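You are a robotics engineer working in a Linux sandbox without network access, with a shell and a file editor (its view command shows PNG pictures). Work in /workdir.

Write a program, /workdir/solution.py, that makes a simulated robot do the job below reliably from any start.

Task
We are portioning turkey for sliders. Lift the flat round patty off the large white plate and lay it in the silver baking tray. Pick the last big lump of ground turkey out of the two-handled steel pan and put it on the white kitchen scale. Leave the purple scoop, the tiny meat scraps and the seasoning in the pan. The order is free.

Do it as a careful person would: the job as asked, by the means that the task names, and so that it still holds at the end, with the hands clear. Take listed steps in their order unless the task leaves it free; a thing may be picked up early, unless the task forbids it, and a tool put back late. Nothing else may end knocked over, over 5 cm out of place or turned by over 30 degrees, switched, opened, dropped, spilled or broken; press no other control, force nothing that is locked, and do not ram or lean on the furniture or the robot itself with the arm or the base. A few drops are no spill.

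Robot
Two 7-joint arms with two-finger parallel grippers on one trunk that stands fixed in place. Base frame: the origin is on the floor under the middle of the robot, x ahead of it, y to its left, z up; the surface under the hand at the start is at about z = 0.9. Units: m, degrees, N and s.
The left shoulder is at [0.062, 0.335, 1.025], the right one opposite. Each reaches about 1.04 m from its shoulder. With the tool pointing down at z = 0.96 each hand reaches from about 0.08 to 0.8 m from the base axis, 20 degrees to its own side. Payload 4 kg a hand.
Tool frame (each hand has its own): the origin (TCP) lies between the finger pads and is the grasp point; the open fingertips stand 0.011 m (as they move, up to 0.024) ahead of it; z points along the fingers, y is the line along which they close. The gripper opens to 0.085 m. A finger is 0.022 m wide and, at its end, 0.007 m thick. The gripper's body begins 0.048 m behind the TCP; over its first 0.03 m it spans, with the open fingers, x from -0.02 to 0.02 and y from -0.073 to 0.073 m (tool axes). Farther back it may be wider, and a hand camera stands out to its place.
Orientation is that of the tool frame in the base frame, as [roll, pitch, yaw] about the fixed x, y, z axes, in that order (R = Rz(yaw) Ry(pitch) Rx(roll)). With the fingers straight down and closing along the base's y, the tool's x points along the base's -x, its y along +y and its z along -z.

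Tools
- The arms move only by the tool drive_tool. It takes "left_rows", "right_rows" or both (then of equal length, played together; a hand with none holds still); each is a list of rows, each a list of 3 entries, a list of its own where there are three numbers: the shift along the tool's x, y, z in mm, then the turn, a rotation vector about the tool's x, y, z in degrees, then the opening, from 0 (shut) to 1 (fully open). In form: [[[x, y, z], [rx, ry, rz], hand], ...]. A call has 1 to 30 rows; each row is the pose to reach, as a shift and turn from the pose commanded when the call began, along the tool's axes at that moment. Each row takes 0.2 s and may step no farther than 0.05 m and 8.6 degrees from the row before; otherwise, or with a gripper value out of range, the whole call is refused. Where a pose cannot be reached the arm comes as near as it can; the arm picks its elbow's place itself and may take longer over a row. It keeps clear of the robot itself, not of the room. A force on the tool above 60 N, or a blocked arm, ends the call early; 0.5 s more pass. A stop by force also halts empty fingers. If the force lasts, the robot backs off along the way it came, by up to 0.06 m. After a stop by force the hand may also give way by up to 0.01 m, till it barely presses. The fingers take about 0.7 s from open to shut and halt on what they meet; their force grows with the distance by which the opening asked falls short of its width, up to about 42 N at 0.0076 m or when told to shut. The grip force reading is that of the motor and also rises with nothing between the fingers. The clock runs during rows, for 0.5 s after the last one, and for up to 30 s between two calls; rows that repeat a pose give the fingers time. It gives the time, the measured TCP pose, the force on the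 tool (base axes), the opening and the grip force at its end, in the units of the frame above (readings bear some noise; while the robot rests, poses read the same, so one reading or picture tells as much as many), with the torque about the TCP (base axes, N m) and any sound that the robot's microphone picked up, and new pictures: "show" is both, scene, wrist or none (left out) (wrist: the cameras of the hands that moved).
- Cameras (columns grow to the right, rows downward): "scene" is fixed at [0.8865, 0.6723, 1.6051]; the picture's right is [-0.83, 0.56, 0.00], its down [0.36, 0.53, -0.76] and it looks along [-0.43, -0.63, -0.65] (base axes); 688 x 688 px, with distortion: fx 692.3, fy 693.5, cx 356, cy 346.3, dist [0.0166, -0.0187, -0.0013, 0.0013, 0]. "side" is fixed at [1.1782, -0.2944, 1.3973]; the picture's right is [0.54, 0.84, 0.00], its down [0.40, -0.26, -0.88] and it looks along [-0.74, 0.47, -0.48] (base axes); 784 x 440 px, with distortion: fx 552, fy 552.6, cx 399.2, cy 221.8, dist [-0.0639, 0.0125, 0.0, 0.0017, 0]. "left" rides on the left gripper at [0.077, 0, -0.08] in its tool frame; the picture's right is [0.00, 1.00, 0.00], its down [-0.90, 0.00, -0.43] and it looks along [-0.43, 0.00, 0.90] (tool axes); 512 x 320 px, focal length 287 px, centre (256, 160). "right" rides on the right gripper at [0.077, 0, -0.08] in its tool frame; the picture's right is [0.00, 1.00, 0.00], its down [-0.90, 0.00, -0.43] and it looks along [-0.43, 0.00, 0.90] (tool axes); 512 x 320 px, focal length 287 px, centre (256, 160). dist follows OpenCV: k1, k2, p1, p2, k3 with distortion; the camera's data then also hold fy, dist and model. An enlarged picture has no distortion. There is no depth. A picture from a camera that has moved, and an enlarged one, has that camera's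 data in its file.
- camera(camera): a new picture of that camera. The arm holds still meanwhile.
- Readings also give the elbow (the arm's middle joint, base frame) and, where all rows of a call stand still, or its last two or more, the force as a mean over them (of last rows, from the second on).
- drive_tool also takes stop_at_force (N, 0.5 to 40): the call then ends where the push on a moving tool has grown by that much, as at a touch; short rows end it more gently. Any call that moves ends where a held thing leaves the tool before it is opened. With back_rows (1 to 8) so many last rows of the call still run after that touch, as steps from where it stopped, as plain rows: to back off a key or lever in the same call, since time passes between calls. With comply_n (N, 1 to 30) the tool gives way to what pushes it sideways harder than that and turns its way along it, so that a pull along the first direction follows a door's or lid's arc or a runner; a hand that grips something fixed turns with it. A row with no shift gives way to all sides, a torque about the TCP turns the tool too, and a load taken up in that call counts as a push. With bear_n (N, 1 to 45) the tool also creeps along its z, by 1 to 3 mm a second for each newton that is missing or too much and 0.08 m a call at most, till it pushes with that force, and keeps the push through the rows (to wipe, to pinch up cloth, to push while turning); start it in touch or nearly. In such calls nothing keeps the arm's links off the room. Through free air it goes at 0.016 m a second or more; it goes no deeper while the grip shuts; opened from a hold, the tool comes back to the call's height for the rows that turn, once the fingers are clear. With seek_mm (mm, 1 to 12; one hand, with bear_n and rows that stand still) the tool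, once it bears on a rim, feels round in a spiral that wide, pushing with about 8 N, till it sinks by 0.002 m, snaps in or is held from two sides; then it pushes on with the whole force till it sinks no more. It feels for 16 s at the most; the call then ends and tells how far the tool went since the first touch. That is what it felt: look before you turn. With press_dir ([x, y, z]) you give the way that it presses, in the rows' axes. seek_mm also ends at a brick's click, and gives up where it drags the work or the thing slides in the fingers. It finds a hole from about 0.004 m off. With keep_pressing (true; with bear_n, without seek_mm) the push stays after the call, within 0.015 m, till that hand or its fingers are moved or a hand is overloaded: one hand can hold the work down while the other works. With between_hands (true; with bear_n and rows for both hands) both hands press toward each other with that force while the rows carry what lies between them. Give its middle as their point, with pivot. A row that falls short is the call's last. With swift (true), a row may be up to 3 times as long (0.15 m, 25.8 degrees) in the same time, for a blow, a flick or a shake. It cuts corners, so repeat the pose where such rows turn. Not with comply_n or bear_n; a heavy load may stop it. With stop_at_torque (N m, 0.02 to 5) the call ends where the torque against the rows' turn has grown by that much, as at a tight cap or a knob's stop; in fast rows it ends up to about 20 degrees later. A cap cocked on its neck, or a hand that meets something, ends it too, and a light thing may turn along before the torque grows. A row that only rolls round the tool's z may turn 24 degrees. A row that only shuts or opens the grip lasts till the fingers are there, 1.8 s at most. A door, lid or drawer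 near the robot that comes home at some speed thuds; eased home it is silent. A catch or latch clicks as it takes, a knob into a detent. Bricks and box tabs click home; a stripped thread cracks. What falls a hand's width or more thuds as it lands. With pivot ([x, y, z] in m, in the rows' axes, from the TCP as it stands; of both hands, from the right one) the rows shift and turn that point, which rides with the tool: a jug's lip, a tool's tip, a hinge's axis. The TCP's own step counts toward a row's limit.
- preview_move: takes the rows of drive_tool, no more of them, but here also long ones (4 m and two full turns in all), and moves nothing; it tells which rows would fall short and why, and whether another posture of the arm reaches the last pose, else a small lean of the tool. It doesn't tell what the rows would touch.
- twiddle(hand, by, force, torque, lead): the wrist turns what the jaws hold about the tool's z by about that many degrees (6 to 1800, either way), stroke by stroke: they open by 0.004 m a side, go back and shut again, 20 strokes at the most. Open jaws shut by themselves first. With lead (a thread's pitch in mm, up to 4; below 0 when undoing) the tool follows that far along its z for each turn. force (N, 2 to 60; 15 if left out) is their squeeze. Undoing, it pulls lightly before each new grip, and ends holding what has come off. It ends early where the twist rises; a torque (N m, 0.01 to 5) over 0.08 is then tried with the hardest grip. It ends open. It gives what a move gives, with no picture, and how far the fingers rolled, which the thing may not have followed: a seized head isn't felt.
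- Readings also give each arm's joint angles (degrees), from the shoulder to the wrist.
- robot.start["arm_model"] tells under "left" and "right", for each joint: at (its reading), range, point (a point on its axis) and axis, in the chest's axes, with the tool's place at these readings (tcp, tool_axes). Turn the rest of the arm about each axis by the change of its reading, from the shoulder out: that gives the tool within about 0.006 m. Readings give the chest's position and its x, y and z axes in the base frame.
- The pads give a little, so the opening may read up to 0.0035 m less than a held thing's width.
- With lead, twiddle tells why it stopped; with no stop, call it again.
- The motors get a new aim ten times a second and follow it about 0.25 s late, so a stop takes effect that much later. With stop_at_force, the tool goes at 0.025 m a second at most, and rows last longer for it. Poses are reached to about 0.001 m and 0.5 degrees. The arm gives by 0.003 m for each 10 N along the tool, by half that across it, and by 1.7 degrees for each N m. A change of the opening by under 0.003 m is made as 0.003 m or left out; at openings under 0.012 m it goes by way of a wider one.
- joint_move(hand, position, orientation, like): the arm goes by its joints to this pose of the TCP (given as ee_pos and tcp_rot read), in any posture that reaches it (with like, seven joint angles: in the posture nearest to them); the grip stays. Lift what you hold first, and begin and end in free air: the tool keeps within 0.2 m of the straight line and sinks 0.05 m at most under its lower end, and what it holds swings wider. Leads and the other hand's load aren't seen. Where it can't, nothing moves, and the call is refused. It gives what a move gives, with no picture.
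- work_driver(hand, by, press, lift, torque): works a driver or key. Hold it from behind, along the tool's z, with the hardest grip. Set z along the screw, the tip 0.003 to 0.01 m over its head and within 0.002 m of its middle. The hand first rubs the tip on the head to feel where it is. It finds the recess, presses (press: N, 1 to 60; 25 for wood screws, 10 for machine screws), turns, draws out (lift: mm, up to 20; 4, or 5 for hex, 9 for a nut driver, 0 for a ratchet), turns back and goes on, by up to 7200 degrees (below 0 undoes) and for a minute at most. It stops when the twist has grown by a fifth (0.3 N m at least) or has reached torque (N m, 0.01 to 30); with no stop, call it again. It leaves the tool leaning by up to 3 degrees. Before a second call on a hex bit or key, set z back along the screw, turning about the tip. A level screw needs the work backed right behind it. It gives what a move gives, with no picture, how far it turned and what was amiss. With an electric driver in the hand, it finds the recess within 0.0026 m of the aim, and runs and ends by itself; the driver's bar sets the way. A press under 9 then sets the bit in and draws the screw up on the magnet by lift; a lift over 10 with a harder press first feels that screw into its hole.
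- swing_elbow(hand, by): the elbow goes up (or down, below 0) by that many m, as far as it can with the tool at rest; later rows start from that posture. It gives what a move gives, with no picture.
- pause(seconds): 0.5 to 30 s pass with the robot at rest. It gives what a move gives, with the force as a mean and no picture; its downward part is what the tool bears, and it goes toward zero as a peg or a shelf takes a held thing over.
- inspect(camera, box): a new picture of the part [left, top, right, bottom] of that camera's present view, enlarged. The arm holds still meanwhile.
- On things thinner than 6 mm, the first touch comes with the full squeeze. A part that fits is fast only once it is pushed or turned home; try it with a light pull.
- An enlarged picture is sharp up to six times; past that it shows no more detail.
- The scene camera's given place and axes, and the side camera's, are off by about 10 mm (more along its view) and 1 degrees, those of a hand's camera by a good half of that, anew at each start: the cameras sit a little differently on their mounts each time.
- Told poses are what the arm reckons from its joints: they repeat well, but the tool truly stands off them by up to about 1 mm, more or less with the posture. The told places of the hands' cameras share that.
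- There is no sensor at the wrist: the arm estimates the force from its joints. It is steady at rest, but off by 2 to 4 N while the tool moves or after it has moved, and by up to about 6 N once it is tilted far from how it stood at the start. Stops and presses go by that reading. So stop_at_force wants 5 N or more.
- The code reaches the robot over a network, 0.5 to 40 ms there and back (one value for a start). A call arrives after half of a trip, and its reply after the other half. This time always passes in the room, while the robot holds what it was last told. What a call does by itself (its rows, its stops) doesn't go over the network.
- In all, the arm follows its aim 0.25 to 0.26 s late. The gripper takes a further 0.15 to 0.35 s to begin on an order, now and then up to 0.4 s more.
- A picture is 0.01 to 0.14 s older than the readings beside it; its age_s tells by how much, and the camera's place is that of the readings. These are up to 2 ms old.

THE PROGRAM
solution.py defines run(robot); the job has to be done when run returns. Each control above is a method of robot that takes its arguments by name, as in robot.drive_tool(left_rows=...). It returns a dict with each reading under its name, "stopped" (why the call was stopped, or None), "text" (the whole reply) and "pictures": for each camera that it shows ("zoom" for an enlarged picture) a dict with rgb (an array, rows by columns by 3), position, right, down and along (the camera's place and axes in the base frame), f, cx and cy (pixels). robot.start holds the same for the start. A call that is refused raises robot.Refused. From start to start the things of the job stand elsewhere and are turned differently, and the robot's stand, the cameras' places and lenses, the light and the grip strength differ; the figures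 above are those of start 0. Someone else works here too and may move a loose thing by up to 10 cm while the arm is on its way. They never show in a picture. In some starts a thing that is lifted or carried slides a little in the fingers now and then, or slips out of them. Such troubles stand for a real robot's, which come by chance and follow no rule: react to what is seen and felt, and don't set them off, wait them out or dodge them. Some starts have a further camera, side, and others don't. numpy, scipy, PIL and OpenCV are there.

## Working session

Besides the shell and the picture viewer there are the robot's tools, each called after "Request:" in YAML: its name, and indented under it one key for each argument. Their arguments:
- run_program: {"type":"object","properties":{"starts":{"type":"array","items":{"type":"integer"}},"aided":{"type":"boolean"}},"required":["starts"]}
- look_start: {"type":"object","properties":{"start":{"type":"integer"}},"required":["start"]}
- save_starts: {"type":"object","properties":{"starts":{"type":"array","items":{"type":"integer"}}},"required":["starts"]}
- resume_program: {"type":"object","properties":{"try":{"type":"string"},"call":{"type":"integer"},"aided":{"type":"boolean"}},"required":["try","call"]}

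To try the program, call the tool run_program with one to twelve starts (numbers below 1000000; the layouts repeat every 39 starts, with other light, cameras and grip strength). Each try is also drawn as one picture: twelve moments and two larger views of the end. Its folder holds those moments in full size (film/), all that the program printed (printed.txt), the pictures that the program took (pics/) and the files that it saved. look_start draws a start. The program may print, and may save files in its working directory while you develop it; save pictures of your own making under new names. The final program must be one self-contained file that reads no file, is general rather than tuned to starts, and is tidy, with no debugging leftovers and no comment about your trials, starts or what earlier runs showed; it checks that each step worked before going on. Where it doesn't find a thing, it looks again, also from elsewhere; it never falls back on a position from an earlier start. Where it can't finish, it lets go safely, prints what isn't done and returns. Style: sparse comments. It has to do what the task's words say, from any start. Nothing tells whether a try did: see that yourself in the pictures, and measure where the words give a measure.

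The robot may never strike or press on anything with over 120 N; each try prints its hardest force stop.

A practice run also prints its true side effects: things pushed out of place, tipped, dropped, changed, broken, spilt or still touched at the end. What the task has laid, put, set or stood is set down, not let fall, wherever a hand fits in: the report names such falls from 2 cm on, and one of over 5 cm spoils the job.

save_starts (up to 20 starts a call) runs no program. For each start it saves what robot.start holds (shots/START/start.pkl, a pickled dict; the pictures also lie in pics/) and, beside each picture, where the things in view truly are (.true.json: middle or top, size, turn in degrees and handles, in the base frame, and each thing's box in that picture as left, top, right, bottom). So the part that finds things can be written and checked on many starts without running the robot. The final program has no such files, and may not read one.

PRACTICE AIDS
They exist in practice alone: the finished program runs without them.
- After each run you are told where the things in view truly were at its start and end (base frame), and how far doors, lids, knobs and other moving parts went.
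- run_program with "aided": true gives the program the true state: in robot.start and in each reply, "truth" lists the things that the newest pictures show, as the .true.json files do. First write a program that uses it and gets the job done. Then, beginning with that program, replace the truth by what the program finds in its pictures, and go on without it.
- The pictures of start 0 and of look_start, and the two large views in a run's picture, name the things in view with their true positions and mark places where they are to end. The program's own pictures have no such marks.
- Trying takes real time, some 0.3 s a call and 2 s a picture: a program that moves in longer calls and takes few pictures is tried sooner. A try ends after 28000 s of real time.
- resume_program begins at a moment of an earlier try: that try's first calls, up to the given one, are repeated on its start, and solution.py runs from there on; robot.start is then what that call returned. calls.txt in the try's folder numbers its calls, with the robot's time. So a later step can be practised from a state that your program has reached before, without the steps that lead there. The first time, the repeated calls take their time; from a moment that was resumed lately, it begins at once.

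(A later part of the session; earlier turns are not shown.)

View /tmp/ends.png

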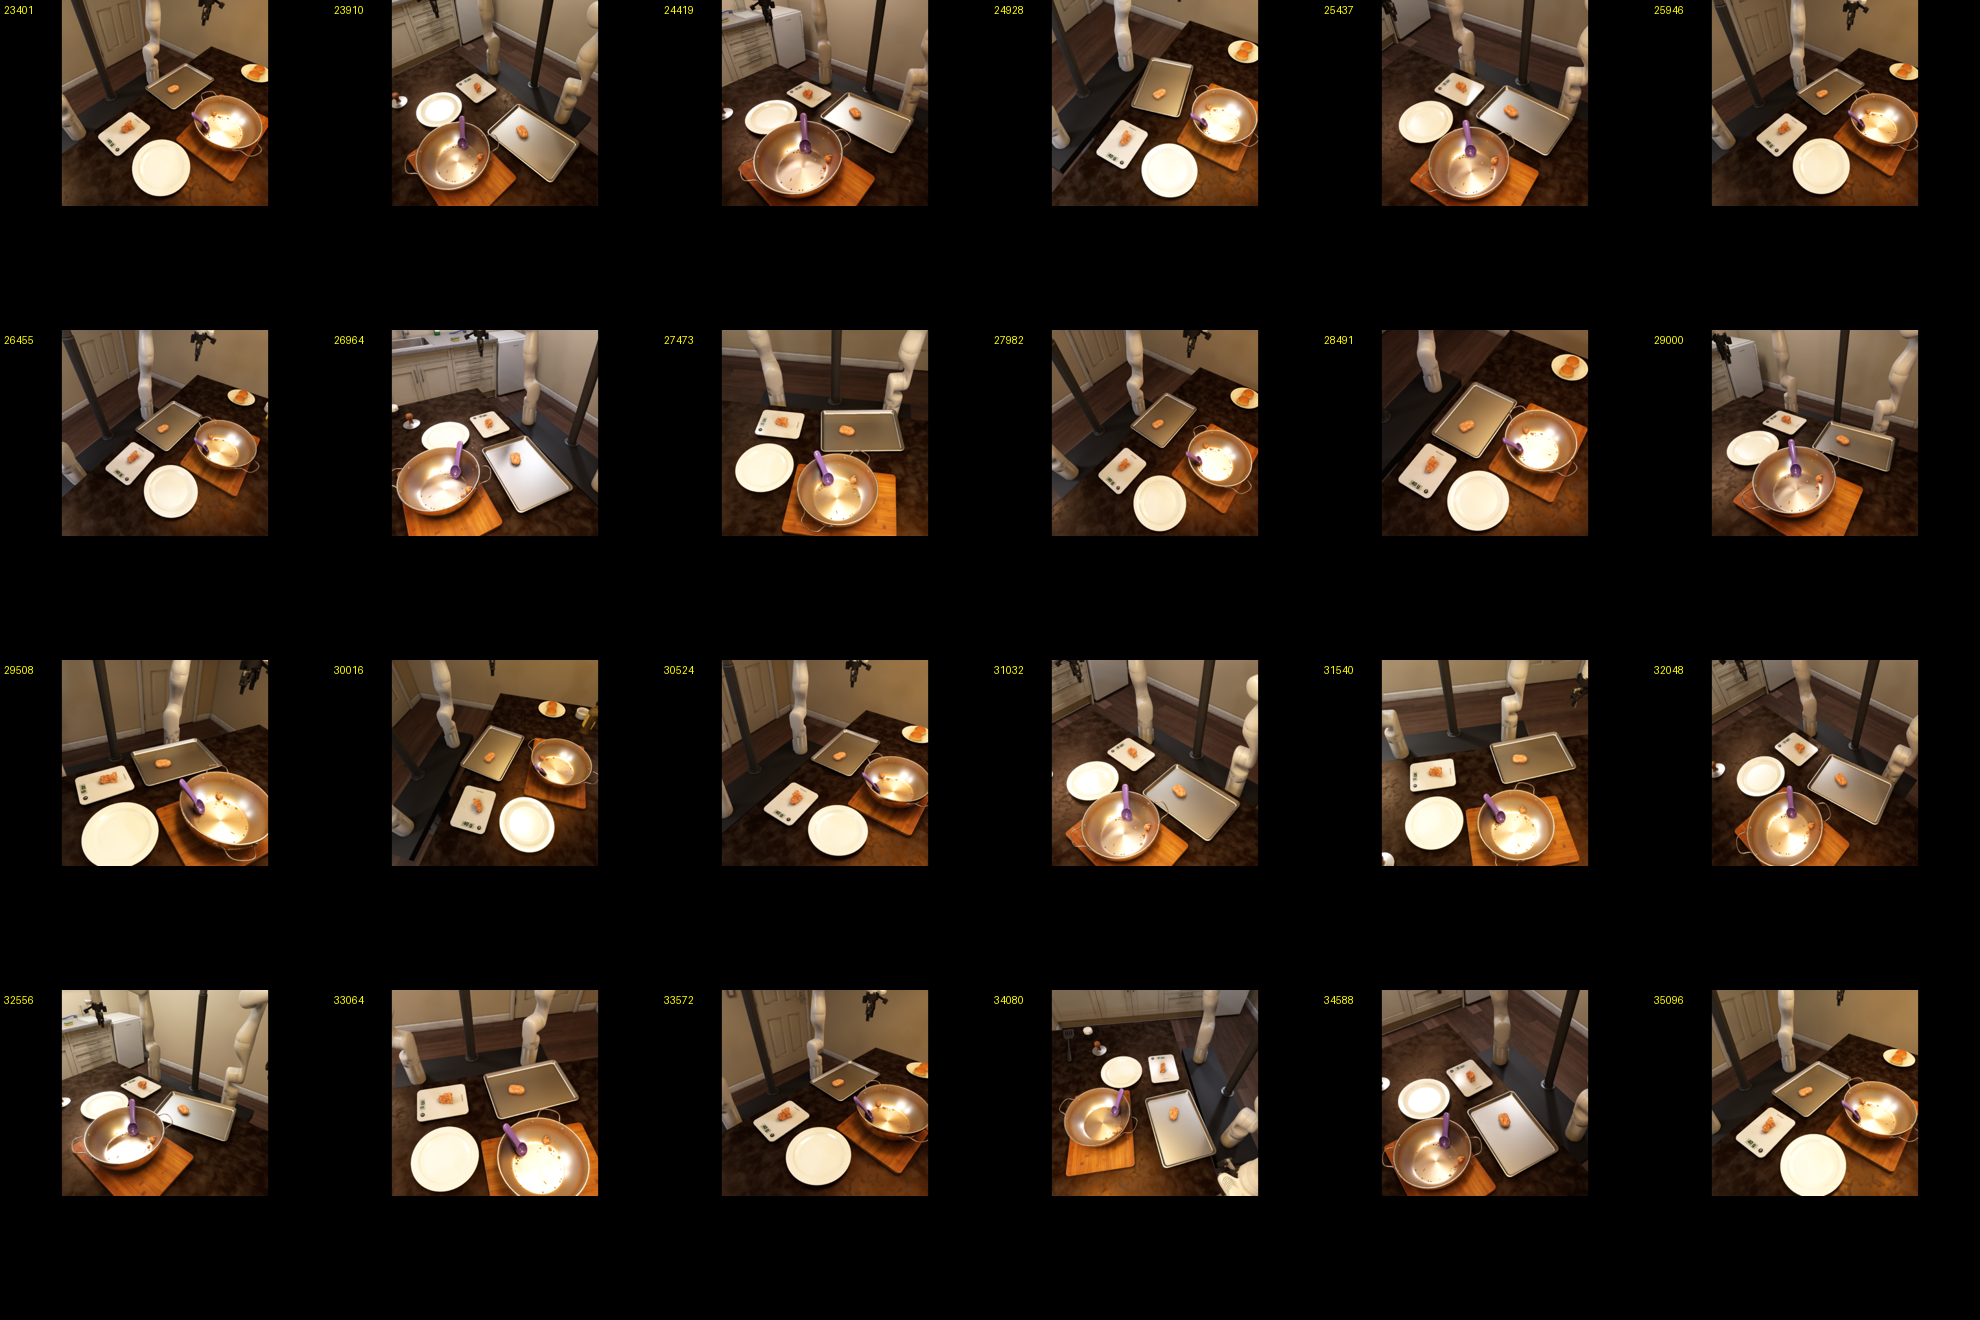

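View /workdir/runs/041_start29508/film.png

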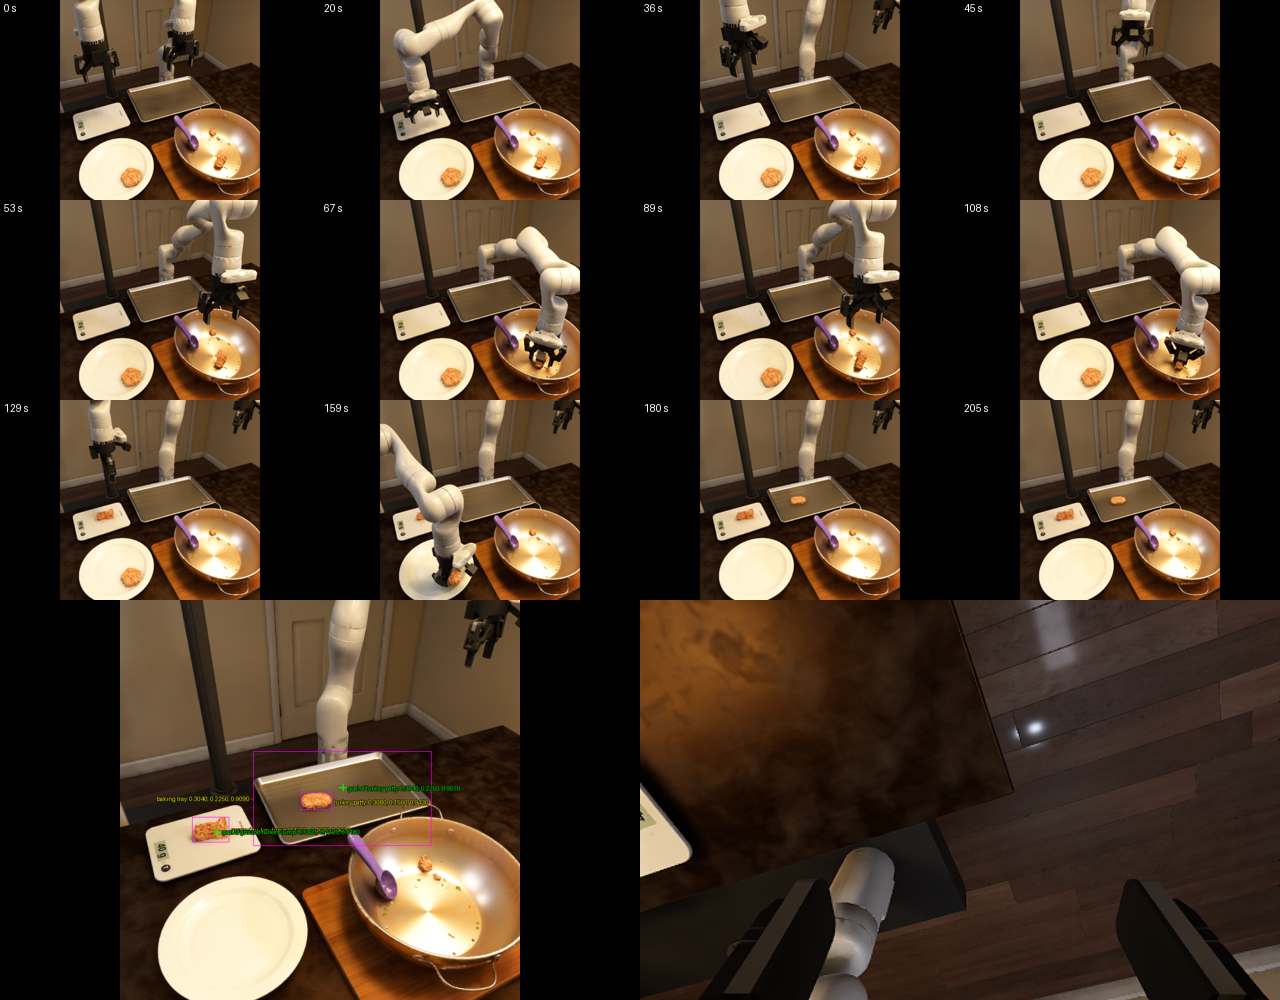

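View /workdir/runs/041_start30524/film.png

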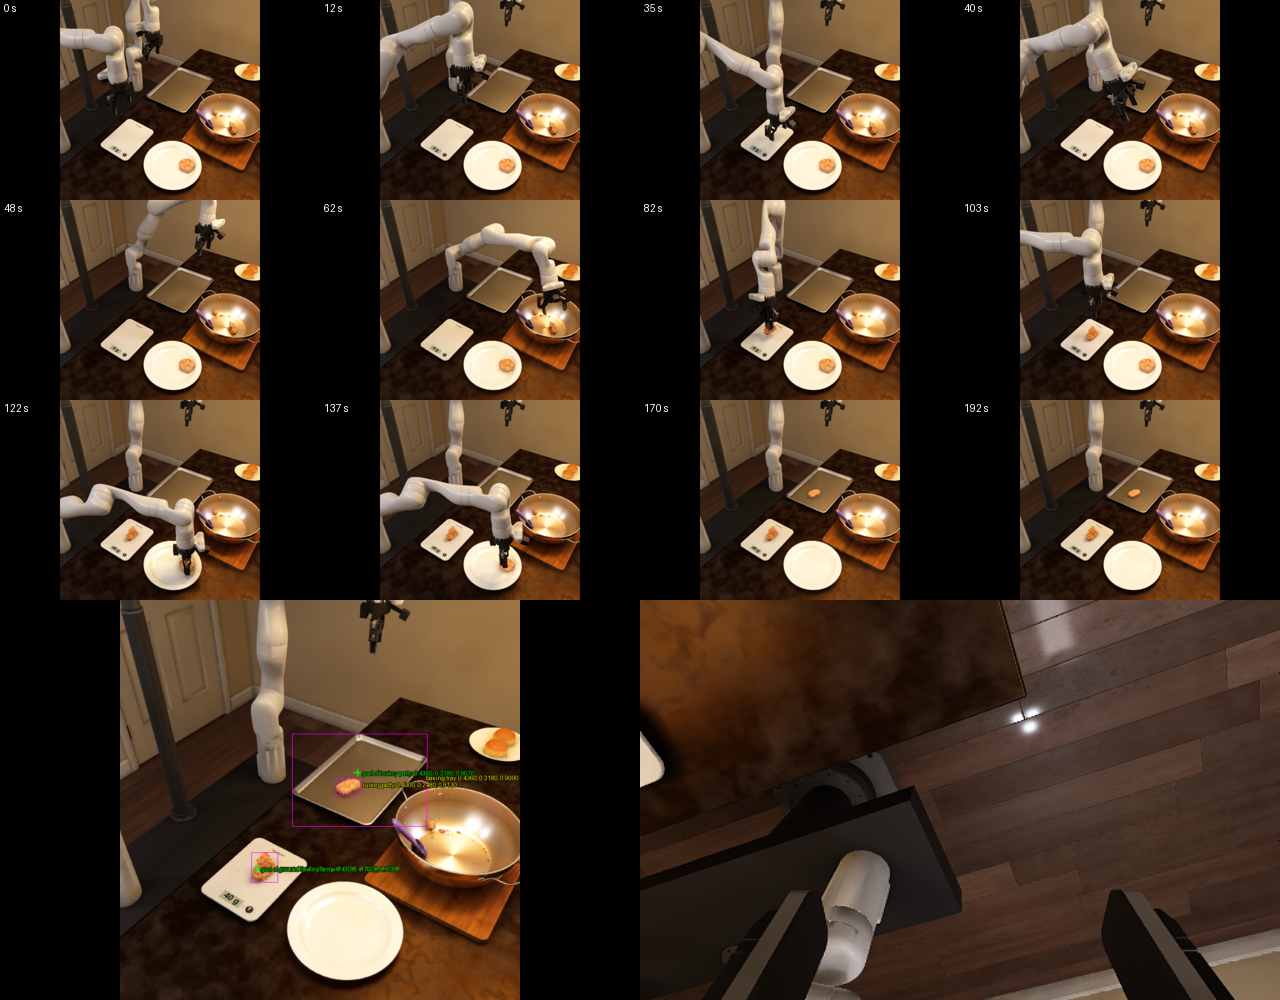

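```bash
cd /workdir && md5sum solution.py final_candidate2.py runs/041_start35096/solution.py runs/040_start23401/solution.py && grep -n "#" solution.py
```

```text
55d7165d6ffe3c133de49e553cecdeca  solution.py
55d7165d6ffe3c133de49e553cecdeca  final_candidate2.py
55d7165d6ffe3c133de49e553cecdeca  runs/041_start35096/solution.py
55d7165d6ffe3c133de49e553cecdeca  runs/040_start23401/solution.py
356:    seen: float         # the share of the rim that the picture shows
357:    weakest: float      # the same for its worst quarter
462:    slack: tuple        # how far from the goal's middle it may lie, along and across
463:    widths: tuple       # its least and greatest width from above
464:    squeezed: tuple     # what the grip makes of those two widths
465:    bite: float         # how deep the fingers should reach down its sides
466:    narrowness: float   # the weight given to gripping it where it is narrow
467:    firm: float         # the grip force at which it is pressed no further
468:    clearance: float    # its height over things while it is carried
566:            # The yaw is made to point away from the display and the button.
633:        # The side that faces the camera shows more, so the true middle lies a little farther off.
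636:        # The scoop only leans in the pan and slides at a touch, so the fingers stay off the pan's floor.
696:            # The ground is felt twice, as the wide-open fingers may first land on a slope.
```

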